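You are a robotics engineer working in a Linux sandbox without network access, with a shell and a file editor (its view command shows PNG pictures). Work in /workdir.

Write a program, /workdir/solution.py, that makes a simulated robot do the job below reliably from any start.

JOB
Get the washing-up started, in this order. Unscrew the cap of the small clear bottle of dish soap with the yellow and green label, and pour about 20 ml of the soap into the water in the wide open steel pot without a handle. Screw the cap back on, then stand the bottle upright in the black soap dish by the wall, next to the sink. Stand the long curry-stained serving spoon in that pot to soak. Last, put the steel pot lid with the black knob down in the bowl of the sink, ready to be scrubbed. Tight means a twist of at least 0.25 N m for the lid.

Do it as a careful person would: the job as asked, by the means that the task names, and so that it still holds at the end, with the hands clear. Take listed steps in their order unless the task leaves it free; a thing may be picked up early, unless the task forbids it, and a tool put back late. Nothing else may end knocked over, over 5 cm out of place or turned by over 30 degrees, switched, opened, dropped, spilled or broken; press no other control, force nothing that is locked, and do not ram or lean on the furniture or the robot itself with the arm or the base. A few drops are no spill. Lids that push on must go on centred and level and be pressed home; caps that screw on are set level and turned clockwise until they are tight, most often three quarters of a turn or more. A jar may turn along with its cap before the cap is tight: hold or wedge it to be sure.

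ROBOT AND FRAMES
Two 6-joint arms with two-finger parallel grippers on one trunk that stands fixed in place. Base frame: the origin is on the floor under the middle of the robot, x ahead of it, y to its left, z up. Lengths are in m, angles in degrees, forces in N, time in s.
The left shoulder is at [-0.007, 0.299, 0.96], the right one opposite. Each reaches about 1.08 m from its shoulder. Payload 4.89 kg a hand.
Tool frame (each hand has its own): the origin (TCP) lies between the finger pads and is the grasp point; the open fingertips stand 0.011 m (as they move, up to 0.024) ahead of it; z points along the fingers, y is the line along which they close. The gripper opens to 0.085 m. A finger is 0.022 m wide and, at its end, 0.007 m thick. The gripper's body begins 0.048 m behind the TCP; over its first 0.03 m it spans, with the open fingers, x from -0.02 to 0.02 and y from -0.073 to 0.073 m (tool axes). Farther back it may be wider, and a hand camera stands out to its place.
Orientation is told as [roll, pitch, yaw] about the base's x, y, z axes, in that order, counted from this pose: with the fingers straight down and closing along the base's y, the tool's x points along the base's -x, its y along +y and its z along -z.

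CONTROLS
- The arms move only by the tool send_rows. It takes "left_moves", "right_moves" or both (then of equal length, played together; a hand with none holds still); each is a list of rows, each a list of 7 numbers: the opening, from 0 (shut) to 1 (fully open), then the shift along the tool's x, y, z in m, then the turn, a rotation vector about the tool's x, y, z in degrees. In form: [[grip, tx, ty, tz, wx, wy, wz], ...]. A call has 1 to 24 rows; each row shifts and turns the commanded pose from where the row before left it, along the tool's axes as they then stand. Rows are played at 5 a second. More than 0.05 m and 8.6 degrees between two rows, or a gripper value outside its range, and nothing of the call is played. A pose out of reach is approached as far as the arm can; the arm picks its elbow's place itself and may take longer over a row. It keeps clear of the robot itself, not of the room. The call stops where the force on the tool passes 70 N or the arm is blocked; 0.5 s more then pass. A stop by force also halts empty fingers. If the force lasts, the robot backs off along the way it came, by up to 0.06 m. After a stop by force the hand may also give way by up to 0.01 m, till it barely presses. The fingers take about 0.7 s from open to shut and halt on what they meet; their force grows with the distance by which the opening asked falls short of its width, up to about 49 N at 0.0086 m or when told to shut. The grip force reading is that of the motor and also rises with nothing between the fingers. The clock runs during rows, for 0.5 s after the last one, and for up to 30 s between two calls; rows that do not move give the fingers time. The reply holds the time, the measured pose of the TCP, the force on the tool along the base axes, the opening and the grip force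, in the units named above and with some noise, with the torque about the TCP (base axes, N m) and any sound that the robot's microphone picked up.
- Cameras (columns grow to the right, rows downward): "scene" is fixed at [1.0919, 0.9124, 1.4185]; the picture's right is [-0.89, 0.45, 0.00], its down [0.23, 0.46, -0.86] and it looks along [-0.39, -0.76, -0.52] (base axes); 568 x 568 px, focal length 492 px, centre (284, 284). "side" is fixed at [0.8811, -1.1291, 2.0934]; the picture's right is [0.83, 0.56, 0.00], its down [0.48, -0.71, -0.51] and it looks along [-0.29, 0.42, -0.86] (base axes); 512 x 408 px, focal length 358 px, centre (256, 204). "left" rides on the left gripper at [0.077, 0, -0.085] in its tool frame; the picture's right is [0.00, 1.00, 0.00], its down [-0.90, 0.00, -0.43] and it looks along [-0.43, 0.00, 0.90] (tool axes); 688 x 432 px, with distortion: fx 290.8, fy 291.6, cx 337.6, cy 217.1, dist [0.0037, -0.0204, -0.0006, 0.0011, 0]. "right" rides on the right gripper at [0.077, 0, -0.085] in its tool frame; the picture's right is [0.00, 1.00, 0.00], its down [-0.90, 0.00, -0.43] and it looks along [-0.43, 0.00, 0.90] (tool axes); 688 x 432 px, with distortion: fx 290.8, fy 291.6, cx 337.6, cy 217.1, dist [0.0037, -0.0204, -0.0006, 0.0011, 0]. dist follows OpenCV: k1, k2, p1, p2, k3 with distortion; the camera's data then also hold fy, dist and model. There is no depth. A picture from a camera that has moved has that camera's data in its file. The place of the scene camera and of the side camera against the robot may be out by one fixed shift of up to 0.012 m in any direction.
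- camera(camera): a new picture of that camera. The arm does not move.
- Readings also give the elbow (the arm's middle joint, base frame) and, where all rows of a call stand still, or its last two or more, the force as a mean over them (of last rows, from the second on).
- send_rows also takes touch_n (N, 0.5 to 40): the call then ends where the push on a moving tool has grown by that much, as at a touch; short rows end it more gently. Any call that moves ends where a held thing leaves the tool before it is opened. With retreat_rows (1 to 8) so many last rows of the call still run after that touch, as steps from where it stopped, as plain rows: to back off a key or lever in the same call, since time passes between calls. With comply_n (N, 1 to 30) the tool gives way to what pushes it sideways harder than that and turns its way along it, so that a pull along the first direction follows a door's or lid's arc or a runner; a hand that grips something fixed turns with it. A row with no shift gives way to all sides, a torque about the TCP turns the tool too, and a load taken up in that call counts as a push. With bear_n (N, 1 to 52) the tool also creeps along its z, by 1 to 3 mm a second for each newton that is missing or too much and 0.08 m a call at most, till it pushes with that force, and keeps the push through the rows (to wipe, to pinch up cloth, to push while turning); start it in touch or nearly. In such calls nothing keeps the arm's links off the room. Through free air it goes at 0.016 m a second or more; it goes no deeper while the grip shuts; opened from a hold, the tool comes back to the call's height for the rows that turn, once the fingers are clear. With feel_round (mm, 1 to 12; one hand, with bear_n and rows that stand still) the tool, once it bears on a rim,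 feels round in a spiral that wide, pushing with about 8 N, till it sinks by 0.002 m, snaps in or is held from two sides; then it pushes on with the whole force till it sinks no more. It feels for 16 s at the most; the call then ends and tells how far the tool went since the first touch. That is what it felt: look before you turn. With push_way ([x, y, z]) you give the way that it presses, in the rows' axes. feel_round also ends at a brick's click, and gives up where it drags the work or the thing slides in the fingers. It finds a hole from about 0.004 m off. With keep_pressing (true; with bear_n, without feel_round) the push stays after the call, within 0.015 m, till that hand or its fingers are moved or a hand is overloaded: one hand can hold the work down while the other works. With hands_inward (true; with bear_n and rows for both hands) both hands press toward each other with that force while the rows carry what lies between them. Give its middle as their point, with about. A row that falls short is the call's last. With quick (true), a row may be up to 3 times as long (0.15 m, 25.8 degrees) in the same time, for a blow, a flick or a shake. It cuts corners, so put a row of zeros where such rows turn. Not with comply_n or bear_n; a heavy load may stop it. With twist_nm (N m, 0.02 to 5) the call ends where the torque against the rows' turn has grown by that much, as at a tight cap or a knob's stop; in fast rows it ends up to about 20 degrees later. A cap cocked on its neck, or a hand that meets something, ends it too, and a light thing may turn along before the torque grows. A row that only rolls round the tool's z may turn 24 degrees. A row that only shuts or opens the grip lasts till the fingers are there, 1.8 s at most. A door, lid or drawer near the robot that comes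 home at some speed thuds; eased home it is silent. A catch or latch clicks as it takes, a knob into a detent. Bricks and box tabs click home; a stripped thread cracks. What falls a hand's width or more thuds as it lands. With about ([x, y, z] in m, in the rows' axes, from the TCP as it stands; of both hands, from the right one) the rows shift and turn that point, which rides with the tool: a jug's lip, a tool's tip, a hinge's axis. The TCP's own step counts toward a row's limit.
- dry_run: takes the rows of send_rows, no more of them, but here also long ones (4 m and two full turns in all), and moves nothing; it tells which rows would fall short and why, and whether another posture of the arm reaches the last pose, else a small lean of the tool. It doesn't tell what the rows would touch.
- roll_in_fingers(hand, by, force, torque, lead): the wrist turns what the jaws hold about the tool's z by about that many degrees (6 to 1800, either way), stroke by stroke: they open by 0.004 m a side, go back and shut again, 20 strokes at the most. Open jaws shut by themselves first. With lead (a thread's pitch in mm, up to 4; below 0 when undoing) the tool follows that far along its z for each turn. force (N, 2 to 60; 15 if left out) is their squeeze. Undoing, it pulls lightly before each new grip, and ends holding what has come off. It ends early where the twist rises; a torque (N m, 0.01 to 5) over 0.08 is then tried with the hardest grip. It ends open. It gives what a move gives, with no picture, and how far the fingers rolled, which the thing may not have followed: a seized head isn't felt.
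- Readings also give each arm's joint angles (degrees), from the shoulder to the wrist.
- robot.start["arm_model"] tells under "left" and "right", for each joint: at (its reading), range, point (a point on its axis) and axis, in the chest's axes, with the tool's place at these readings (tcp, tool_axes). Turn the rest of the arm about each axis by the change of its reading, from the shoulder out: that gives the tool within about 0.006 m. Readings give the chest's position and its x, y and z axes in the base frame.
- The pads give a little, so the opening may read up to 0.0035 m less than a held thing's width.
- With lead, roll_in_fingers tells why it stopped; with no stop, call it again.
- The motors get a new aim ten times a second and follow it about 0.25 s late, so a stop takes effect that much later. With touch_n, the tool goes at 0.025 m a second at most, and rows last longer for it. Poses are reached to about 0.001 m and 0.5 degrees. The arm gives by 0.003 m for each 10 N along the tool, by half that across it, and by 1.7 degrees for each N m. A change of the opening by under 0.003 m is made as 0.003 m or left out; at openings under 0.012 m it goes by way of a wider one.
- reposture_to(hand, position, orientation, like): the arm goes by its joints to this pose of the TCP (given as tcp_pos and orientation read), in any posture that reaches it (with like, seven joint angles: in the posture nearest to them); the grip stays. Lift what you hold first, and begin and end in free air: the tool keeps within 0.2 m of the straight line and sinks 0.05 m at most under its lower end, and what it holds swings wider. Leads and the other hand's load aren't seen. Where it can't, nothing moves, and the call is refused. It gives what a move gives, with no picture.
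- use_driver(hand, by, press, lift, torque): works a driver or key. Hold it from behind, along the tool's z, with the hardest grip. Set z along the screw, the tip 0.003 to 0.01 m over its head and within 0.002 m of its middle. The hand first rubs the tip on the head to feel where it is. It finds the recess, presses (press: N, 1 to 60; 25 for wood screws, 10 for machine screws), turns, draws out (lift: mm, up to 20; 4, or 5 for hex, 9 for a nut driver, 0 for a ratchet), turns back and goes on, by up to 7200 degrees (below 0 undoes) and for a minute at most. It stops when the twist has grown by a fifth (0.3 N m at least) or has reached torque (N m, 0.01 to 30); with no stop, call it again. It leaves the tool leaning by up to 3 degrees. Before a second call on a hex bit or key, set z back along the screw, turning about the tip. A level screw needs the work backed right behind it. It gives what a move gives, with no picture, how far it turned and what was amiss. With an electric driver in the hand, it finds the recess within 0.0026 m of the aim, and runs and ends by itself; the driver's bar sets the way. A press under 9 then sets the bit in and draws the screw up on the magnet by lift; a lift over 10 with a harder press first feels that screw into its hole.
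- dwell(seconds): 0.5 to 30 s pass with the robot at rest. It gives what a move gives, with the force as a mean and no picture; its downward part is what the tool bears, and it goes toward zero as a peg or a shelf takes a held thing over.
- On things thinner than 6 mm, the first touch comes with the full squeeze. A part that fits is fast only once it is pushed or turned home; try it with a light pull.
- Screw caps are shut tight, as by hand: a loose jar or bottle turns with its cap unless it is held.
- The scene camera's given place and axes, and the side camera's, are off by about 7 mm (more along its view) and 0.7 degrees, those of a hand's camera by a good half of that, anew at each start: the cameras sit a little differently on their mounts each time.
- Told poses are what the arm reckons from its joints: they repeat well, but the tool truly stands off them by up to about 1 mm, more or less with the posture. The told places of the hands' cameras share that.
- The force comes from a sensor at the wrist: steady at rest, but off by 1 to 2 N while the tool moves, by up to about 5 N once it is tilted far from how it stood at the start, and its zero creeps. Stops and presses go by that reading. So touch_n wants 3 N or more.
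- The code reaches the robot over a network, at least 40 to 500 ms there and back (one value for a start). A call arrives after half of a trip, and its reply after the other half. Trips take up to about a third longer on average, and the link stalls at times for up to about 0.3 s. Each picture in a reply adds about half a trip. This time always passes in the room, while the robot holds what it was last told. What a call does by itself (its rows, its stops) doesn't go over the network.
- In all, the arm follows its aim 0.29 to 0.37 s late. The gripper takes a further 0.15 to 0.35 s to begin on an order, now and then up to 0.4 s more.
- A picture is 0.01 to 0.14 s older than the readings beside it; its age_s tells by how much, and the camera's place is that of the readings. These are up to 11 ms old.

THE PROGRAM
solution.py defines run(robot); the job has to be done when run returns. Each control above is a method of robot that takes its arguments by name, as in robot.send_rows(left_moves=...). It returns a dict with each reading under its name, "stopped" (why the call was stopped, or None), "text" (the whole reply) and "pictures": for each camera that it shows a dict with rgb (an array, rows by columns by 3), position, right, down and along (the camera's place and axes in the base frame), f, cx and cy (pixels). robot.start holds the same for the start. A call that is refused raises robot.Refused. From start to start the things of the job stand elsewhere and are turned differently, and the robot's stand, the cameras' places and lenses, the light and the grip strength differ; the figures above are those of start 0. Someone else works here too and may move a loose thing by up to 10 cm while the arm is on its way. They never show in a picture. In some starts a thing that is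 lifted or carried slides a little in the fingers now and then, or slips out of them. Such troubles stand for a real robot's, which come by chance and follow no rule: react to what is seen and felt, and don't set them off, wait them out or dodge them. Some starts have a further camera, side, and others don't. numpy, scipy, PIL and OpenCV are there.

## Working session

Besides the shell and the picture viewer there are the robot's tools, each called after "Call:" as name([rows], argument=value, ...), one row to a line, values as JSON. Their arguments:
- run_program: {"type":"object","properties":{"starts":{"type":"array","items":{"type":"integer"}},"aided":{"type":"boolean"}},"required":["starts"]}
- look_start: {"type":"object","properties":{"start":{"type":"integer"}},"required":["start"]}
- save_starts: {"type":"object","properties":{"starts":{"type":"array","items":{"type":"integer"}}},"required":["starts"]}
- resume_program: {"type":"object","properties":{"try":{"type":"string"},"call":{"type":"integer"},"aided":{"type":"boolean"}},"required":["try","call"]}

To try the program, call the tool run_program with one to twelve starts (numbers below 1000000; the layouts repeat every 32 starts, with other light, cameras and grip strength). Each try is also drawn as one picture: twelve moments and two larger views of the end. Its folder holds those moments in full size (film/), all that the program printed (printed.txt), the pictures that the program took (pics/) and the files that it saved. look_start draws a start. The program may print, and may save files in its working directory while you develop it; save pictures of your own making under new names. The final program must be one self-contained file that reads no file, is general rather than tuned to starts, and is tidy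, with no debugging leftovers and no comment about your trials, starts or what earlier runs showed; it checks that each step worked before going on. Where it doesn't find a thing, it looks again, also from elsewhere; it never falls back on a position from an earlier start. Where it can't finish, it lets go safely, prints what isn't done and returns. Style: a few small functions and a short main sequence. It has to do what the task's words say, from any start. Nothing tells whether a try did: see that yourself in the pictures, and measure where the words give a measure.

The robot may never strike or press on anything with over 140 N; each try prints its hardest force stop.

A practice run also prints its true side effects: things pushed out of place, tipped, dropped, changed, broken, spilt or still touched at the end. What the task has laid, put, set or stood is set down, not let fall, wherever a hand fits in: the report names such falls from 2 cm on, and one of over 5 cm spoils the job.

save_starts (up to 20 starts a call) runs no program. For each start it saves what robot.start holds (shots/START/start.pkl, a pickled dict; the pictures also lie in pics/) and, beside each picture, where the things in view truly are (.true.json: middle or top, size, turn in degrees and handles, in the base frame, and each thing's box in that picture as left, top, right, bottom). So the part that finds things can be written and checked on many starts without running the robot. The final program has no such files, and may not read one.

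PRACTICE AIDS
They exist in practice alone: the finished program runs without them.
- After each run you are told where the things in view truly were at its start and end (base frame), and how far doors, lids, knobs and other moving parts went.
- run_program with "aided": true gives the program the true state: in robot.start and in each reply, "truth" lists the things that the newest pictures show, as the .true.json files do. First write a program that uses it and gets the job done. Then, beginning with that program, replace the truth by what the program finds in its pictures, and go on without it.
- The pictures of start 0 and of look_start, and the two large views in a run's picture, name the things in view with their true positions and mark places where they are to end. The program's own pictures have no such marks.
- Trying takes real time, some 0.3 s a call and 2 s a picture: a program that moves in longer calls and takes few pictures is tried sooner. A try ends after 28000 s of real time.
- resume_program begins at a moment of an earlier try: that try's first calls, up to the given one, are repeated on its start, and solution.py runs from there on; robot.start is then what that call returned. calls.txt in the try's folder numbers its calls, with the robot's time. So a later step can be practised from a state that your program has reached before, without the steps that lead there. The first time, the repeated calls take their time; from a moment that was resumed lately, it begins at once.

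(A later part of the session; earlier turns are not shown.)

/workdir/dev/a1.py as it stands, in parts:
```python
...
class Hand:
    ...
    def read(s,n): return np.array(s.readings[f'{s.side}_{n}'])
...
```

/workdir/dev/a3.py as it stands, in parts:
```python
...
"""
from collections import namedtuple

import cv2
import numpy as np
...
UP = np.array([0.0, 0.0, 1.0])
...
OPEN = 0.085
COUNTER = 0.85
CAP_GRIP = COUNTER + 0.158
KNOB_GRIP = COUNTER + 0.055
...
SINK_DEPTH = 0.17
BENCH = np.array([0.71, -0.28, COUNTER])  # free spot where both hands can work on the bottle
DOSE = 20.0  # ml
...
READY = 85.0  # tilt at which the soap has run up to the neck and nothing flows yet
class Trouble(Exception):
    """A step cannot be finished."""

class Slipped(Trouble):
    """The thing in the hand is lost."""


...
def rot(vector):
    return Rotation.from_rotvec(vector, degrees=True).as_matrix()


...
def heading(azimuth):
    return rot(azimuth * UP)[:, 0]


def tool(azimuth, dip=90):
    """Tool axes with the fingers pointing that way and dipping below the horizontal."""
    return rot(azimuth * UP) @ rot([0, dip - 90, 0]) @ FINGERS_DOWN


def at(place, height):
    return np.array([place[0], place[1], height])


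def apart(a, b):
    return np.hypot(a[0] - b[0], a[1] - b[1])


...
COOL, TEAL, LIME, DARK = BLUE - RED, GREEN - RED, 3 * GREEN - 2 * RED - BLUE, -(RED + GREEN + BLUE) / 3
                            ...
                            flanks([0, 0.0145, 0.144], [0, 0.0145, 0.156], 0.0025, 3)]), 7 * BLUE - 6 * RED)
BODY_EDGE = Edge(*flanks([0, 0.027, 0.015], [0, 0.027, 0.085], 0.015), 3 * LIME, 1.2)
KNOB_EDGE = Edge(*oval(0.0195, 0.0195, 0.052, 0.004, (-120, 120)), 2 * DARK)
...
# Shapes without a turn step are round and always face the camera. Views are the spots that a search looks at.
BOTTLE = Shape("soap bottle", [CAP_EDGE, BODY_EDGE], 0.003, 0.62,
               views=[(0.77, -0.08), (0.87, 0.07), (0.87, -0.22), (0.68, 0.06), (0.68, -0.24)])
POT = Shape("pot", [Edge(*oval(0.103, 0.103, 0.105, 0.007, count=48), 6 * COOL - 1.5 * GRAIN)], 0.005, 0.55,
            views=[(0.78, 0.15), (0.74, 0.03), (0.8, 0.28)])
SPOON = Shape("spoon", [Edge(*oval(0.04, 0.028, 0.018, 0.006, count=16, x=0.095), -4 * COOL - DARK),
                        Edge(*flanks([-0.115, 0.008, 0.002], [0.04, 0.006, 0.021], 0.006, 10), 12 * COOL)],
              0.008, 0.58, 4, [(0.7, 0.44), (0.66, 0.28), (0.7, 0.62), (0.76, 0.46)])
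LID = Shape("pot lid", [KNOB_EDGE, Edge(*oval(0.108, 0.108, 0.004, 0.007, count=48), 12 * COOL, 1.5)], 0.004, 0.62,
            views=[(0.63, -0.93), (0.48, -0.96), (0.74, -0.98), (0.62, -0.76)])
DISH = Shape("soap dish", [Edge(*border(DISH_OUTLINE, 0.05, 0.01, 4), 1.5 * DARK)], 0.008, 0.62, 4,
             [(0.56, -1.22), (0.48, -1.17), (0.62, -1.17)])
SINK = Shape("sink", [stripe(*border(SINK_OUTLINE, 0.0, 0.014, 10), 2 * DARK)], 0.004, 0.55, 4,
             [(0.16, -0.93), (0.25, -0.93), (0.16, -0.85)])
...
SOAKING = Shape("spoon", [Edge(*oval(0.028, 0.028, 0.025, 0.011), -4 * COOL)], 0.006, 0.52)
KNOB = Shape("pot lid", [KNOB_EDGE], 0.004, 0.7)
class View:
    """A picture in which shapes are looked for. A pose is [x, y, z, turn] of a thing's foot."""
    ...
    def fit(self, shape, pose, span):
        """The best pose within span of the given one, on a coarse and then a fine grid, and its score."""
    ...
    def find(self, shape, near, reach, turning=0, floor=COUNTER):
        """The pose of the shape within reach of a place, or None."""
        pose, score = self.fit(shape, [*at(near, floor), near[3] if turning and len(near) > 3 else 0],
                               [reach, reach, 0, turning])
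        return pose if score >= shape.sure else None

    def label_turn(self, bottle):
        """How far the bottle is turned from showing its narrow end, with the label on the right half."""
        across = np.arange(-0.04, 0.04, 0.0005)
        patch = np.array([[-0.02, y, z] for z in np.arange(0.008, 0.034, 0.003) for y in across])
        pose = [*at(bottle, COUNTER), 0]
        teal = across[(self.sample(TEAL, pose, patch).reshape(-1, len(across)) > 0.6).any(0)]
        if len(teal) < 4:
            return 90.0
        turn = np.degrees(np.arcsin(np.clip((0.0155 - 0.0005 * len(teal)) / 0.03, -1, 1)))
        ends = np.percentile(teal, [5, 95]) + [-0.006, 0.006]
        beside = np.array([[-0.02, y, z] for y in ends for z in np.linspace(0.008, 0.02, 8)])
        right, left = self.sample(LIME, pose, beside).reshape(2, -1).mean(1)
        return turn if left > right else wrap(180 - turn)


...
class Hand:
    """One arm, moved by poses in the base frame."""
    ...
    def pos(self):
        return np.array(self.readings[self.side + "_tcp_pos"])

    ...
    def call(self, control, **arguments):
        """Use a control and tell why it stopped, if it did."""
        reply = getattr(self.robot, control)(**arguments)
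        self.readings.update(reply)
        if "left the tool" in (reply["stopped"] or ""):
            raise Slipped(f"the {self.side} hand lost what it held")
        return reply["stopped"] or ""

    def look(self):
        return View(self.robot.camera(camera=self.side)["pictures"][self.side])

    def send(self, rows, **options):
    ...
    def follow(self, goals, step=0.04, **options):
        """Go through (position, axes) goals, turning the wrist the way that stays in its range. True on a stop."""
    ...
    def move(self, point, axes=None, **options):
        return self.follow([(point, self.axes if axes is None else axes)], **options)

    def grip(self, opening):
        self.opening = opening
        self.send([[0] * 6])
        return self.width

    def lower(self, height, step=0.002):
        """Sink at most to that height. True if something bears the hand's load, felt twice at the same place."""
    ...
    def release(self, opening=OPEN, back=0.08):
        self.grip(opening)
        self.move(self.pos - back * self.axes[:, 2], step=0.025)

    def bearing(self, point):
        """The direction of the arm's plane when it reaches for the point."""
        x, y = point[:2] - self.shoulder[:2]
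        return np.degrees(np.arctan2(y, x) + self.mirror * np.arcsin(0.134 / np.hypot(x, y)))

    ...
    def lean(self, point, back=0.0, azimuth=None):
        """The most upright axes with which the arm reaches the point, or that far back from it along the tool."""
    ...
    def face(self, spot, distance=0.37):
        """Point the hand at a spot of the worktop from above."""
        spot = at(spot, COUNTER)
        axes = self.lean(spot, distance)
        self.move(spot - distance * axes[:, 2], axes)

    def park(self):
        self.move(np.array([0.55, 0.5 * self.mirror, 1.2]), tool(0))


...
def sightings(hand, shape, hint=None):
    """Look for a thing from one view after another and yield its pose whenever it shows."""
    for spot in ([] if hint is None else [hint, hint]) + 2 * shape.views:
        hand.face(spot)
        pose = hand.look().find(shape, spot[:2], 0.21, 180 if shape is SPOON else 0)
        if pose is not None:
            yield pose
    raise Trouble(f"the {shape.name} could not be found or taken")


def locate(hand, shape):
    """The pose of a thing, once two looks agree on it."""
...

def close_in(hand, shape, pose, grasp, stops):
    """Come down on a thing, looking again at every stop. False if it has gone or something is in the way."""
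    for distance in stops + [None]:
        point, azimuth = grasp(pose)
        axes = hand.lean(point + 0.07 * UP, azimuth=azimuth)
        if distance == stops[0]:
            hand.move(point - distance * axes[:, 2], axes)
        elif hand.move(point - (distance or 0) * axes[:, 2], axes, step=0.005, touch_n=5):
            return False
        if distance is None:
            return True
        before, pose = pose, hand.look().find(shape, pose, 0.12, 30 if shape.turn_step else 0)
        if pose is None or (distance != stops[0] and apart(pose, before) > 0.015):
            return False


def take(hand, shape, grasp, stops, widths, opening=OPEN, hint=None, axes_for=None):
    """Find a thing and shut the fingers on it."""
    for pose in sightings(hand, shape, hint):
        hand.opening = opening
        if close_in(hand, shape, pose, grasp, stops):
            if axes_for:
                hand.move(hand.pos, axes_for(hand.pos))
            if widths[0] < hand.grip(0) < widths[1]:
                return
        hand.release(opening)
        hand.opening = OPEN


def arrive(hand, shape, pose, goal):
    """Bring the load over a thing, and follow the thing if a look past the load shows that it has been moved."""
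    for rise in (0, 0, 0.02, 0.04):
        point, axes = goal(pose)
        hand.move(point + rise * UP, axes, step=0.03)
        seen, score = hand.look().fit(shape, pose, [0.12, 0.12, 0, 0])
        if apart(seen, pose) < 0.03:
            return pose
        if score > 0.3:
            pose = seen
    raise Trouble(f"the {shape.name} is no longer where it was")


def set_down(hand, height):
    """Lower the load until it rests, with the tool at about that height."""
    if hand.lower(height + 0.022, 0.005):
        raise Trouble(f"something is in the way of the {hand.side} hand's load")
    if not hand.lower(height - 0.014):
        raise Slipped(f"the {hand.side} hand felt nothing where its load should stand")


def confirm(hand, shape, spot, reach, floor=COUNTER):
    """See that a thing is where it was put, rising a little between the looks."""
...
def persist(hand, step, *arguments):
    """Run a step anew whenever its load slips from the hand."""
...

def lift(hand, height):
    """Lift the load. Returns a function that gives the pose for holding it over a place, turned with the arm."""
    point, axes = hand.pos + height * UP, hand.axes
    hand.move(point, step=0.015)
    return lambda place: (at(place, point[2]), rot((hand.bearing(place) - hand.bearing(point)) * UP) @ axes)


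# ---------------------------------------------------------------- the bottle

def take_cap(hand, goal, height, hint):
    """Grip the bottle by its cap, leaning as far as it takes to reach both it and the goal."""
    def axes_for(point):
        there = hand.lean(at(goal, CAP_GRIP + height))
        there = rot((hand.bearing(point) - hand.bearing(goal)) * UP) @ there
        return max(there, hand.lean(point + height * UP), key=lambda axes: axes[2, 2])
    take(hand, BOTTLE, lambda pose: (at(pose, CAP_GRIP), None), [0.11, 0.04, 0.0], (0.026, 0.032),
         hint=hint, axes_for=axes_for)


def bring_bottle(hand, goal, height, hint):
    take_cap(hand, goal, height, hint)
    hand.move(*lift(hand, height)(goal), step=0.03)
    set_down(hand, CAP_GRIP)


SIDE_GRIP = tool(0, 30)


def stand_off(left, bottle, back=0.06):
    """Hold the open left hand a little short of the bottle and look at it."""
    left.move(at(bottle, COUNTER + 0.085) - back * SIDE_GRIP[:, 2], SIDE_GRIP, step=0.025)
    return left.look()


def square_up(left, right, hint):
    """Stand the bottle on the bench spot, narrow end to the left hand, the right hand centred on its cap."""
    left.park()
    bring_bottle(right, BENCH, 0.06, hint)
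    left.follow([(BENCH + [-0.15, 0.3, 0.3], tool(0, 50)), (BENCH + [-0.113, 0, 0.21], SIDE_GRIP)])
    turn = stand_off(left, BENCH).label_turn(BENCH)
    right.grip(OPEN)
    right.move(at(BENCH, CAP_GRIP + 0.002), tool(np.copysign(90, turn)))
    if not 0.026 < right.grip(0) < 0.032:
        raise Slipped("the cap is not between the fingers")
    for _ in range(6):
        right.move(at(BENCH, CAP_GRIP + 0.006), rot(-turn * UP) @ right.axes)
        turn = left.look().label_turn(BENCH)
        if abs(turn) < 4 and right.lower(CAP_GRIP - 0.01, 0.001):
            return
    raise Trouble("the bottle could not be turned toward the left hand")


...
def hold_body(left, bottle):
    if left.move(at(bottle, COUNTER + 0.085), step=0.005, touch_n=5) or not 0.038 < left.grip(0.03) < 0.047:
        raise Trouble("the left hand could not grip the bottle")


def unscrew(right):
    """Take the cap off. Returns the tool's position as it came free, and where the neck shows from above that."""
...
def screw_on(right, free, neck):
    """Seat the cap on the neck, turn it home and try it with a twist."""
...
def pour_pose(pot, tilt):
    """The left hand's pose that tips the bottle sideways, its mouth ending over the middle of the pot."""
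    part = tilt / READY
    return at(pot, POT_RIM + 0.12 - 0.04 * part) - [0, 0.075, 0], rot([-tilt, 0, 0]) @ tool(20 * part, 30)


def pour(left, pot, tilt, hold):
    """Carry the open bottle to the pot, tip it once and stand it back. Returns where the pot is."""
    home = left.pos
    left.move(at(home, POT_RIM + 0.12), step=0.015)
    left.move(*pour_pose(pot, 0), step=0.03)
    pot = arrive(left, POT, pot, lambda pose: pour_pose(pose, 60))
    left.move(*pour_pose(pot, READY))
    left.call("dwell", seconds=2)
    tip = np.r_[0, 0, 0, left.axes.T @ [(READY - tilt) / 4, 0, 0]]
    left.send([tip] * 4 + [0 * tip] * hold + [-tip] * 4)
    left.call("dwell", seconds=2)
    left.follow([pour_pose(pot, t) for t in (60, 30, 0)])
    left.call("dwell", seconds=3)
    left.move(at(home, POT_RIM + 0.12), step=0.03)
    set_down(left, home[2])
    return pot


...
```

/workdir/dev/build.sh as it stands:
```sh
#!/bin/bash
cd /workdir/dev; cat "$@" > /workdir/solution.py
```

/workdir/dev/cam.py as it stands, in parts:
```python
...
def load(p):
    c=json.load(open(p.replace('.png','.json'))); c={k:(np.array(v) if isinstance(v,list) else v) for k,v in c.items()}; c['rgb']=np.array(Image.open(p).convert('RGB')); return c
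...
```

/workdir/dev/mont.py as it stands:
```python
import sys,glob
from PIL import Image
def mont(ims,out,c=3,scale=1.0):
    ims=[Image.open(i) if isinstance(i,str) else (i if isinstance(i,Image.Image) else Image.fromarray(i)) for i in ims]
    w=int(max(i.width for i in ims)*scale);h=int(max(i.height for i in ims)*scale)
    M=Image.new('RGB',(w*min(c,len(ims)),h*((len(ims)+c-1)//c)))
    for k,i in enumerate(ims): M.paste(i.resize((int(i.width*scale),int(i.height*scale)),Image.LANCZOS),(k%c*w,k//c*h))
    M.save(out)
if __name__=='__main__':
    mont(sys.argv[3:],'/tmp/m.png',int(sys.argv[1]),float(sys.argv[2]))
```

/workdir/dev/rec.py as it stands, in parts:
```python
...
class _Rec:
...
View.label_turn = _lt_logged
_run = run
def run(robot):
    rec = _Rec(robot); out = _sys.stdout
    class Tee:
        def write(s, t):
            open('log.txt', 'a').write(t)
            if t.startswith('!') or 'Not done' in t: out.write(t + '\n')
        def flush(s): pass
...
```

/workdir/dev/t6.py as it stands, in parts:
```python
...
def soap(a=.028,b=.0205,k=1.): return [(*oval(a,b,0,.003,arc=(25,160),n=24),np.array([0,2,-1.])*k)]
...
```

View /tmp/m.png

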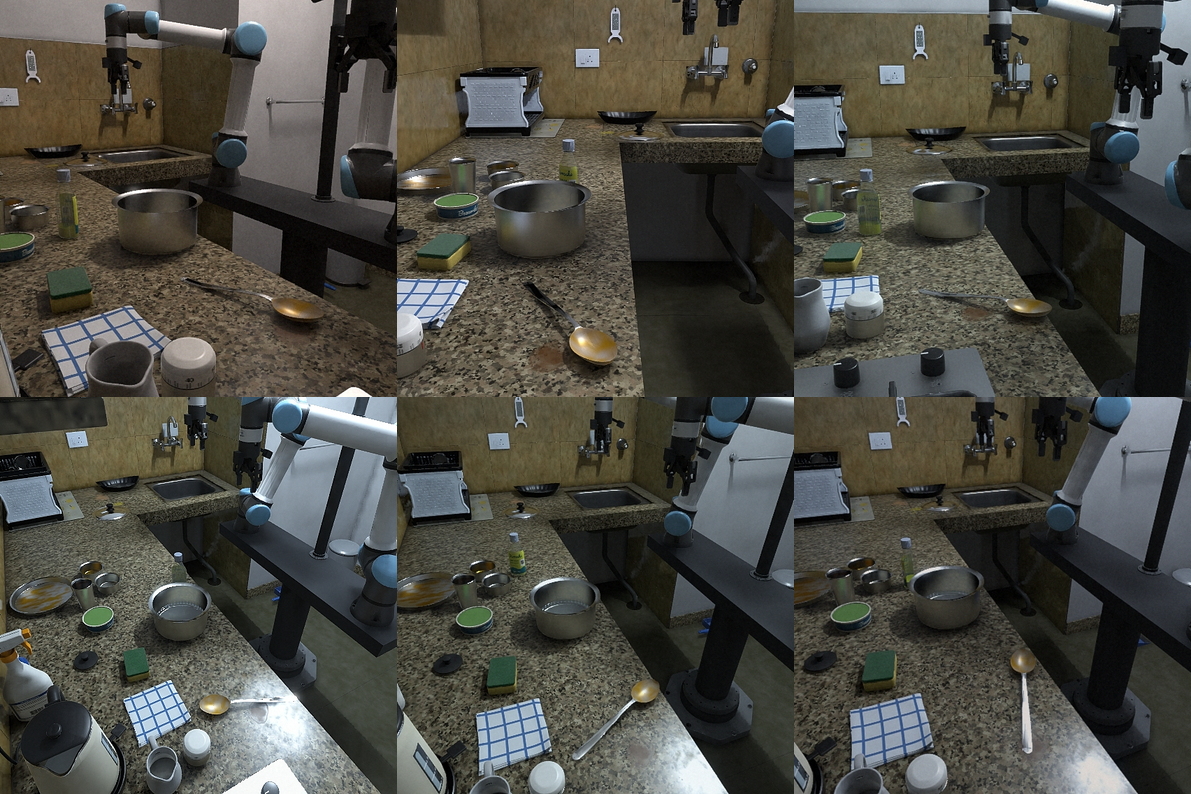

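```bash
cd /workdir/dev; cp a3.py a4.py; python3 - <<'E'
s=open('a4.py').read()
def rep(a,b):
    global s
    assert s.count(a)==1,(s.count(a),a); s=s.replace(a,b)
def cut(a,b,new):
    global s
    i=s.index(a); j=s.index(b,i) if b else len(s); s=s[:i]+new+s[j:]
rep('from collections import namedtuple\n','from collections import namedtuple\nfrom contextlib import suppress\n')
rep('''class Slipped(Trouble):
    """The thing in the hand is lost."""''','''class Setback(Trouble):
    """Something has slipped or been moved, and the step is worth another go."""''')
s=s.replace('Slipped','Setback')
rep('3 * LIME, 1.2)','3 * LIME, 1.7)')
rep('''0.003, 0.62,
               views=[(0.77, -0.08), (0.87, 0.07), (0.87, -0.22), (0.68, 0.06), (0.68, -0.24)])''','''0.003, 0.75,
               views=[(0.65, -0.07), (0.79, -0.12), (0.8, 0.08), (0.78, -0.27), (0.64, 0.1), (0.63, -0.25)])''')
rep('''spot[:2], 0.21, 180 if shape is SPOON else 0)''','''spot[:2], 0.27 if shape is SINK else 0.21, 180 if shape is SPOON else 0)''')
cut('def close_in','def take(','''def close_in(hand, shape, pose, grasp, check):
    """Come down on a thing, aiming from above and looking once more on the way. False if it has not stayed put."""
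    def aim(back, **options):
        point, azimuth = grasp(pose)
        axes = hand.lean(point + 0.07 * UP, azimuth=azimuth)
        return not hand.move(point - back * axes[:, 2], axes, **options)

    aim(0.12)
    pose = hand.look().find(shape, pose, 0.12, 30 if shape.turn_step else 0)
    if pose is None or not aim(check, step=0.005, touch_n=5):
        return False
    again = hand.look().find(shape, pose, 0.12, 30 if shape.turn_step else 0)
    return again is not None and apart(again, pose) < 0.015 and aim(0, step=0.005, touch_n=5)


''')
rep('def take(hand, shape, grasp, stops, widths,','def take(hand, shape, grasp, check, widths,')
rep('close_in(hand, shape, pose, grasp, stops)','close_in(hand, shape, pose, grasp, check)')
cut('def arrive','def set_down','''def over(hand, place, height):
    """The pose that holds the load that much higher and over a place, the tool turning along with the arm."""
    return at(place, hand.pos[2] + height), rot((hand.bearing(place) - hand.bearing(hand.pos)) * UP) @ hand.axes


def carry(hand, height, goals, shape=None, pose=None):
    """Lift the load and take it through the goals. If the thing it is meant for has gone from there, put it back."""
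    start = hand.pos
    way = [(start + height * UP, hand.axes), *goals]
    hand.follow(way[:1], step=0.015)
    hand.follow(way[1:], step=0.03)
    if shape and not hand.look().glimpse(shape, pose):
        hand.follow(way[::-1], step=0.03)
        set_down(hand, start[2])
        raise Setback(f"the {shape.name} is no longer where it was")
    return way


''')
rep('''    def label_turn(self''','''    def glimpse(self, shape, pose):
        """Whether a partly hidden thing is still at its pose rather than anywhere near it."""
        there, around = (self.fit(shape, pose, [reach, reach, 0, 0])[1] for reach in (0.02, 0.12))
        return there > max(0.28, around - 0.04)

    def label_turn(self''')
rep('height + 0.022, 0.005','height + 0.04, 0.005')
cut('def lift(','# ---------------------------------------------------------------- the bottle','''def let_go(hand):
    """Set down whatever the hand holds and draw back."""
    with suppress(Trouble, hand.robot.Refused):
        if hand.width > hand.opening + 0.001:
            hand.lower(COUNTER - SINK_DEPTH, 0.004)
    with suppress(Trouble, hand.robot.Refused):
        hand.release()


''')
rep('[0.11, 0.04, 0.0], (0.026, 0.032),\n         hint=hint, axes_for=axes_for)','0.015, (0.026, 0.032), hint=hint, axes_for=axes_for)')
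rep('''    hand.move(*lift(hand, height)(goal), step=0.03)
''','''    carry(hand, height, [over(hand, goal, height)])
''')
rep('''SIDE_GRIP = tool(0, 30)


''','')
rep('''# ---------------------------------------------------------------- the bottle
''','''# ---------------------------------------------------------------- the bottle

SIDE_GRIP = tool(0, 30)
WAY_IN = [(BENCH + [-0.16, 0.3, 0.3], tool(0, 50)), (BENCH + [-0.14, 0, 0.17], SIDE_GRIP)]

''')
rep('''    left.follow([(BENCH + [-0.15, 0.3, 0.3], tool(0, 50)), (BENCH + [-0.113, 0, 0.21], SIDE_GRIP)])
    turn = stand_off(left, BENCH).label_turn(BENCH)
    right.grip(OPEN)
''','''    right.grip(OPEN)
    right.move(at(BENCH, CAP_GRIP + 0.002), tool(0))
    left.follow(WAY_IN)
    turn = stand_off(left, BENCH).label_turn(BENCH)
''')
cut('def pour(',None,'''def pour(left, pot, level, wanted):
    """Carry the open bottle to the pot, dip it once, as far as gives about the wanted ml, and stand it back."""
    tilt = np.clip(112.0 - 0.5 * (level - 40) + 0.72 * (wanted - 20), 100, 119)
    home = left.pos
    way = carry(left, 0.14, [pour_pose(pot, t) for t in (0, 30, 60)], POT, pot)
    left.move(*pour_pose(pot, READY))
    left.call("dwell", seconds=2)
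    dip = np.r_[0, 0, 0, left.axes.T @ [(READY - tilt) / 4, 0, 0]]
    left.send([dip] * 4 + [0 * dip] * 3 + [-dip] * 4)
    left.call("dwell", seconds=2)
    left.follow(way[:0:-1])
    left.call("dwell", seconds=3)
    left.follow(way[:1], step=0.03)
    set_down(left, home[2])


def dose(left, pot, full, bias):
    """Pour until the level in the bottle has dropped by the dose. Ends with the bottle held on the worktop."""
    level = full
    for _ in range(6):
        try:
            pour(left, pot, level, DOSE - (full - level))
            left.grip(OPEN)
        except Setback:
            left.release()
            left.follow(WAY_IN[::-1])
            pot = locate(left, POT)
            left.follow(WAY_IN)
        bottle, level = gauge(left, BENCH)
        hold_body(left, bottle[:3] + bias)
        if full - level > DOSE - 2:
            print(f"Poured {full - level:.0f} ml of soap.")
            return
    raise Trouble(f"only {full - level:.0f} ml came out")


def add_soap(left, right):
    pot = locate(left, POT)
    left.park()
    bottle = next(sightings(right, BOTTLE))
    if apart(bottle, right.shoulder) > max(1.0, apart(bottle, left.shoulder)):
        right.park()
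        spot = BENCH + [0, 0.1, 0]
        persist(left, bring_bottle, left, spot, 0.12, bottle)
        left.release()
        bottle = spot
    persist(right, square_up, left, right, bottle)
    seen, full = gauge(left, BENCH)
    hold_body(left, BENCH)
    free, neck = unscrew(right)
    right.move(free + [-0.04, -0.2, 0.18])
    held = left.pos
    dose(left, pot, full, BENCH - seen[:3])
    shift = at(left.pos - held, 0)
    right.move(free + shift + [0, -0.04, 0.1])
    screw_on(right, free + shift, neck + shift)
    left.release()
    left.follow(WAY_IN[::-1])
    left.park()


def stand_bottle(right):
    dish = next(sightings(right, DISH))
    spot = dish[:3] + [-0.05, 0.008, 0]  # the half without the scrub pad
    take_cap(right, spot, 0.08, BENCH)
    carry(right, 0.08, [over(right, spot, 0.08)], DISH, dish)
    set_down(right, CAP_GRIP + 0.004)
    right.release()
    right.move(right.pos + 0.06 * UP)
    right.face(spot)
    confirm(right, BOTTLE, spot, 0.04)


# ---------------------------------------------------------------- the spoon and the pot lid

def soak_spoon(left):
    pot = locate(left, POT)
    take(left, SPOON, lambda pose: (at(pose, 0.877) + 0.015 * heading(pose[3]), pose[3]), 0.028, (0.0012, 0.016), 0.05)
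    azimuth = left.bearing(pot) + np.copysign(125, left.azimuth(left.pos, left.axes) - left.bearing(left.pos))
    axes = tool(azimuth, 127)
    rest = at(pot, COUNTER + 0.005) + 0.055 * heading(azimuth) + 0.119 * axes[:, 0] - 0.01 * axes[:, 2]
    carry(left, 0.18, [(rest + 0.135 * UP, axes)], POT, pot)
    set_down(left, rest[2])
    left.release(0.035)
    left.opening = OPEN
    left.move(left.pos + 0.1 * UP)
    left.park()
    left.face(pot, 0.33)
    confirm(left, SOAKING, pot, 0.07)
    left.park()


def sink_lid(right):
    sink = next(sightings(right, SINK))[:3] + [0, 0.008, 0]
    take(right, LID, lambda pose: (at(pose, KNOB_GRIP), None), 0.03, (0.035, 0.043))
    carry(right, 0.07, [over(right, sink, 0.07)])
    set_down(right, KNOB_GRIP - SINK_DEPTH)
    right.grip(OPEN)
    right.move(right.pos + 0.15 * UP)
    confirm(right, KNOB, sink, 0.05, COUNTER - SINK_DEPTH)
    right.move(right.pos + [0.1, 0.15, 0.2])


def run(robot):
    readings = dict(robot.start)
    left, right = Hand(robot, "left", readings), Hand(robot, "right", readings)
    steps = [("soap into the pot and cap back on", lambda: add_soap(left, right)),
             ("bottle into the soap dish", lambda: persist(right, stand_bottle, right)),
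             ("spoon into the pot", lambda: persist(left, soak_spoon, left)),
             ("lid into the sink", lambda: persist(right, sink_lid, right))]
    for done, (_, step) in enumerate(steps):
        try:
            step()
        except (Trouble, robot.Refused) as trouble:
            let_go(right)
            let_go(left)
            print(f"Not done: {'; '.join(name for name, _ in steps[done:])} ({trouble}).")
            return
''')
open('a4.py','w').write(s)
r=open('rec.py').read()
r=r.replace("if t.startswith('!') or 'Not done' in t","if t.startswith(('!','Poured')) or 'Not done' in t")
r=r.replace("_run = run\n","""_gauge = gauge
def gauge(*a):
    r = _gauge(*a); print('  level %.1f' % r[1]); return r
_init = Setback.__init__
def _sb(self, *a): _init(self, *a); print('! setback: %s' % a[0])
Setback.__init__ = _sb
_run = run
""")
open('rec.py','w').write(r)
E
cat > x3.py <<'E'


def dose(left, pot, full, bias):
    View.glimpse = lambda *a: True
    pour(left, np.array([0.78, -0.12, 0.85, 0]), full, 20)
    left.grip(OPEN)
    seen, a = gauge(left, BENCH)
    print('!full %.1f poured %.1f' % (full, full - a))
    raise Trouble('calibration')
E
./build.sh a4.py x3.py rec.py; python3 -c "import a4"
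```

```text
(no output)
```

Call:
run_program(starts=[16,18,21], aided=true)

```text
start 16: the program ran to its end; ended at 155 s after 61 calls; force stops 0; side effects: dish soap tipped; spilled 15 ml or g; dish soap was dropped, not set down; something was spilt; picture: runs/011_start16/film.png
truly, at the start (base frame, m): dish soap bottle middle [0.677, -0.098, 0.93], turned -168.0 degrees; rice pot middle [0.72, 0.116, 0.902], turned 147.0 degrees; black soap dish top [0.554, -1.284, 0.854], turned 180.0 degrees; serving spoon middle [0.74, 0.509, 0.861], turned 177.0 degrees; rice pot top [0.72, 0.116, 0.854], turned 147.0 degrees; pot lid middle [0.644, -0.936, 0.878], turned 29.0 degrees; sink top [0.14, -1.1, 0.68], turned 180.0 degrees; lid middle [0.677, -0.098, 1.002], turned -168.0 degrees
truly, at the end (base frame, m): dish soap bottle middle [0.82, -0.217, 0.871], turned -171.0 degrees; rice pot middle [0.715, 0.122, 0.902], turned 155.0 degrees; black soap dish top [0.554, -1.284, 0.854], turned 180.0 degrees; serving spoon middle [0.74, 0.509, 0.861], turned 177.0 degrees; pot lid middle [0.644, -0.936, 0.878], turned 29.0 degrees; lid middle [0.665, -0.481, 0.861], turned -102.0 degrees; curd bowl middle [0.925, -0.145, 0.872], turned 180.0 degrees; dal bowl middle [0.965, -0.265, 0.872], turned 180.0 degrees; tea tumbler middle [1.025, -0.075, 0.901], turned 180.0 degrees; dishwash paste tub middle [1.008, 0.045, 0.868], turned 180.0 degrees
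Not done: soap into the pot and cap back on; bottle into the soap dish; spoon into the pot; lid into the sink (the left hand was stopped in row 4 (left hand): the arm was blocked (forearm on something outside); the commanded pose is now the measured one).

start 18: the program ran to its end; ended at 184 s after 73 calls; force stops 0; side effects: spilled 18 ml or g; something was spilt; picture: runs/011_start18/film.png
truly, at the start (base frame, m): dish soap bottle middle [0.817, 0.055, 0.93], turned -48.0 degrees; rice pot middle [0.712, 0.239, 0.902], turned -161.0 degrees; black soap dish top [0.555, -1.184, 0.854], turned 180.0 degrees; serving spoon middle [0.695, 0.596, 0.861], turned 33.0 degrees; rice pot top [0.712, 0.239, 0.854], turned -161.0 degrees; pot lid middle [0.695, -0.916, 0.878], turned -168.0 degrees; sink top [0.14, -1.0, 0.68], turned -180.0 degrees
truly, at the end (base frame, m): dish soap bottle middle [0.709, -0.279, 0.93], turned -5.0 degrees; rice pot middle [0.712, 0.239, 0.902], turned -161.0 degrees; black soap dish top [0.555, -1.184, 0.854], turned 180.0 degrees; serving spoon middle [0.695, 0.596, 0.861], turned 33.0 degrees; pot lid middle [0.695, -0.916, 0.878], turned -168.0 degrees; sink top [0.14, -1.0, 0.68], turned -180.0 degrees; lid middle [0.667, -0.479, 0.861], turned -159.0 degrees; dal bowl middle [0.965, -0.165, 0.872], turned -180.0 degrees; curd bowl middle [0.925, -0.045, 0.872], turned -180.0 degrees
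!full 38.5 poured 18.8
Not done: soap into the pot and cap back on; bottle into the soap dish; spoon into the pot; lid into the sink (calibration).

start 21: the program ran to its end; ended at 183 s after 61 calls; force stops 0; side effects: dish soap tipped; spilled 29 ml or g; dish soap was dropped, not set down; something was spilt; picture: runs/011_start21/film.png
truly, at the start (base frame, m): dish soap bottle middle [0.82, -0.114, 0.93], turned 58.0 degrees; rice pot middle [0.746, 0.092, 0.902], turned -104.0 degrees; black soap dish top [0.554, -1.284, 0.854], turned 180.0 degrees; serving spoon middle [0.681, 0.466, 0.861], turned -113.0 degrees; rice pot top [0.746, 0.092, 0.854], turned -104.0 degrees; pot lid middle [0.51, -1.014, 0.878], turned -102.0 degrees
truly, at the end (base frame, m): dish soap bottle middle [0.831, -0.248, 0.871], turned -178.0 degrees; rice pot middle [0.744, 0.095, 0.902], turned -100.0 degrees; black soap dish top [0.554, -1.284, 0.854], turned 180.0 degrees; serving spoon middle [0.681, 0.466, 0.861], turned -113.0 degrees; rice pot top [0.744, 0.095, 0.854], turned -100.0 degrees; pot lid middle [0.51, -1.014, 0.878], turned -102.0 degrees; lid middle [0.675, -0.477, 0.861], turned 136.0 degrees; curd bowl middle [0.925, -0.145, 0.872], turned 180.0 degrees; dal bowl middle [0.965, -0.265, 0.872], turned 180.0 degrees; tea tumbler middle [1.025, -0.075, 0.901], turned 180.0 degrees; dishwash paste tub middle [1.008, 0.045, 0.868], turned 180.0 degrees
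Not done: soap into the pot and cap back on; bottle into the soap dish; spoon into the pot; lid into the sink (the left hand was stopped in row 4 (left hand): the arm was blocked (forearm on something outside); the commanded pose is now the measured one).
```

```bash
cd /workdir/dev; cat > /tmp/a.py <<'E'
import sys; sys.path.insert(0,'/workdir/dev')
from t8 import *
import a4
from a4 import pour_pose
st=pickle.load(open('/workdir/shots/0/start.pkl','rb'))
class R: start=st
h=a4.Hand(R,'left',dict(st))
def links(point,axes):
    wrist=point-0.242*axes[:,2]; side=heading(h.bearing(wrist)+90); link=np.cross(axes[:,2],side); link/=np.linalg.norm(link)
    return wrist, wrist-0.1*link, wrist+0.134*side-0.1*link
np.set_printoptions(precision=3,suppress=True)
for pot in ([.78,-.12,0],[.72,.05,0],[.86,.135,0],[.71,.24,0],[.8,.25,0]):
    for t in (60,85,116):
        p,ax=pour_pose(np.array(pot),min(t,85)); ax=rot([min(t,85)-t,0,0])@ax
        print(pot,t,*[x-np.array(pot) for x in links(p,ax)])
print([sorted(glob.glob('/workdir/runs/011_start21/film/*'))])
E
python3 /tmp/a.py; python3 mont.py 3 0.8 ../runs/011_start21/film/{08,09}* ../runs/010_start22/film/{07,08}* ../runs/009_start0/film/{04,05}*
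```

```text
[0.78, -0.12, 0] 60 [-0.203  0.004  1.152] [-0.239  0.03   1.062] [-0.161  0.139  1.062]
[0.78, -0.12, 0] 85 [-0.197  0.039  1.117] [-0.225  0.058  1.023] [-0.152  0.17   1.023]
[0.78, -0.12, 0] 116 [-0.197  0.065  1.046] [-0.201  0.068  0.946] [-0.131  0.182  0.946]
[0.72, 0.05, 0] 60 [-0.203  0.004  1.152] [-0.242  0.023  1.061] [-0.185  0.144  1.061]
[0.72, 0.05, 0] 85 [-0.197  0.039  1.117] [-0.229  0.052  1.023] [-0.179  0.176  1.023]
[0.72, 0.05, 0] 116 [-0.197  0.065  1.046] [-0.202  0.067  0.947] [-0.157  0.193  0.947]
[0.86, 0.135, 0] 60 [-0.203  0.004  1.152] [-0.246  0.014  1.062] [-0.214  0.145  1.062]
[0.86, 0.135, 0] 85 [-0.197  0.039  1.117] [-0.232  0.046  1.024] [-0.208  0.178  1.024]
[0.86, 0.135, 0] 116 [-0.197  0.065  1.046] [-0.202  0.066  0.947] [-0.184  0.199  0.947]
[0.71, 0.24, 0] 60 [-0.203  0.004  1.152] [-0.248  0.008  1.062] [-0.235  0.142  1.062]
[0.71, 0.24, 0] 85 [-0.197  0.039  1.117] [-0.235  0.04   1.025] [-0.233  0.174  1.025]
[0.71, 0.24, 0] 116 [-0.197  0.065  1.046] [-0.203  0.065  0.947] [-0.209  0.199  0.947]
[0.8, 0.25, 0] 60 [-0.203  0.004  1.152] [-0.248  0.007  1.062] [-0.24   0.141  1.062]
[0.8, 0.25, 0] 85 [-0.197  0.039  1.117] [-0.235  0.039  1.025] [-0.236  0.173  1.025]
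[0.8, 0.25, 0] 116 [-0.197  0.065  1.046] [-0.203  0.065  0.947] [-0.21   0.199  0.947]
[['/workdir/runs/011_start21/film/00_0s.png', '/workdir/runs/011_start21/film/01_14s.png', '/workdir/runs/011_start21/film/02_27s.png', '/workdir/runs/011_start21/film/03_40s.png', '/workdir/runs/011_start21/film/04_50s.png', '/workdir/runs/011_start21/film/05_62s.png', '/workdir/runs/011_start21/film/06_68s.png', '/workdir/runs/011_start21/film/07_83s.png', '/workdir/runs/011_start21/film/08_124s.png', '/workdir/runs/011_start21/film/09_145s.png', '/workdir/runs/011_start21/film/10_166s.png', '/workdir/runs/011_start21/film/11_183s.png']]
```

View /tmp/m.png

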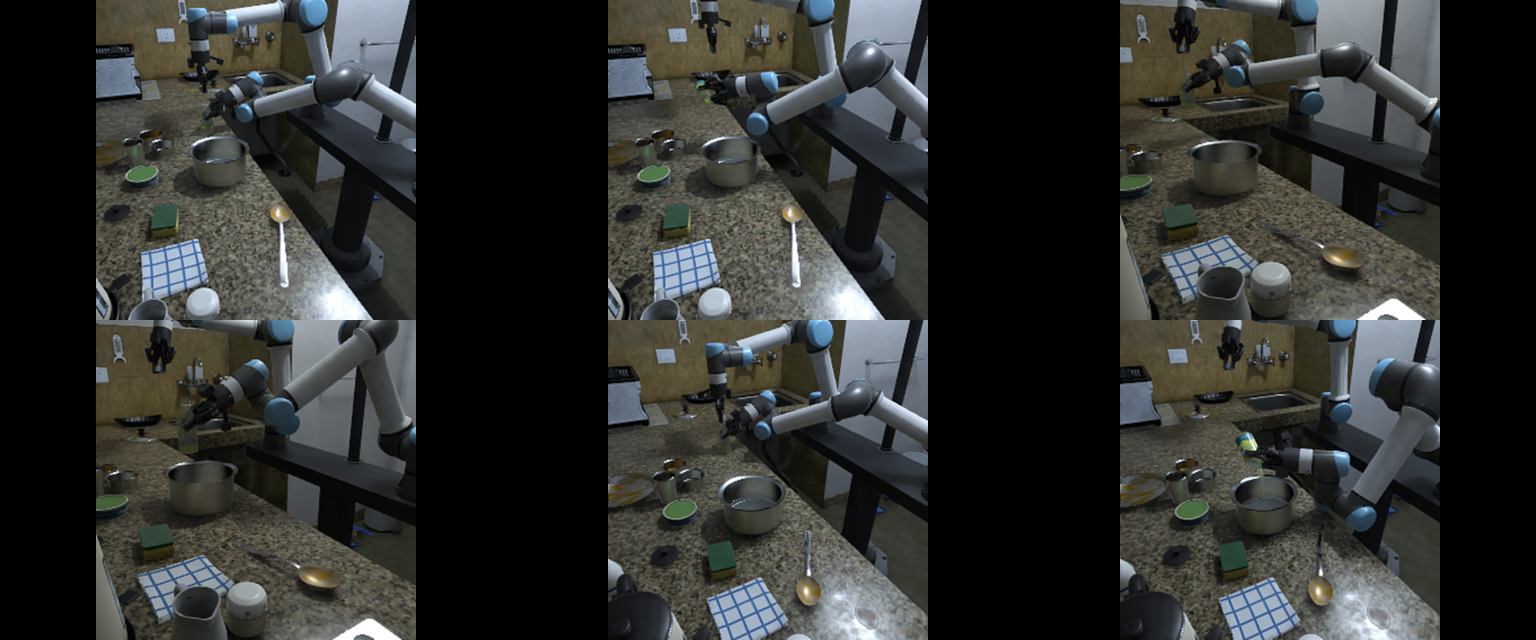

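```bash
cd /workdir/dev; python3 - <<'E'
s=open('a4.py').read()
def rep(a,b):
    global s
    assert s.count(a)==1,(s.count(a),a); s=s.replace(a,b)
rep('POT_RIM + 0.12 - 0.04 * part','POT_RIM + 0.12 - 0.022 * part')
i=s.index('    left.move(*pour_pose(pot, READY))'); j=s.index('def dose')
s=s[:i]+'''    try:
        left.move(*pour_pose(pot, READY))
        left.call("dwell", seconds=2)
        dip = np.r_[0, 0, 0, left.axes.T @ [(READY - tilt) / 4, 0, 0]]
        left.send([dip] * 4 + [0 * dip] * 3 + [-dip] * 4)
    finally:
        left.follow(way[:0:-1])
    left.call("dwell", seconds=3)
    left.follow(way[:1], step=0.03)
    set_down(left, home[2])


'''+s[j:]
open('a4.py','w').write(s)
E
./build.sh a4.py rec.py
```

```text
(no output)
```

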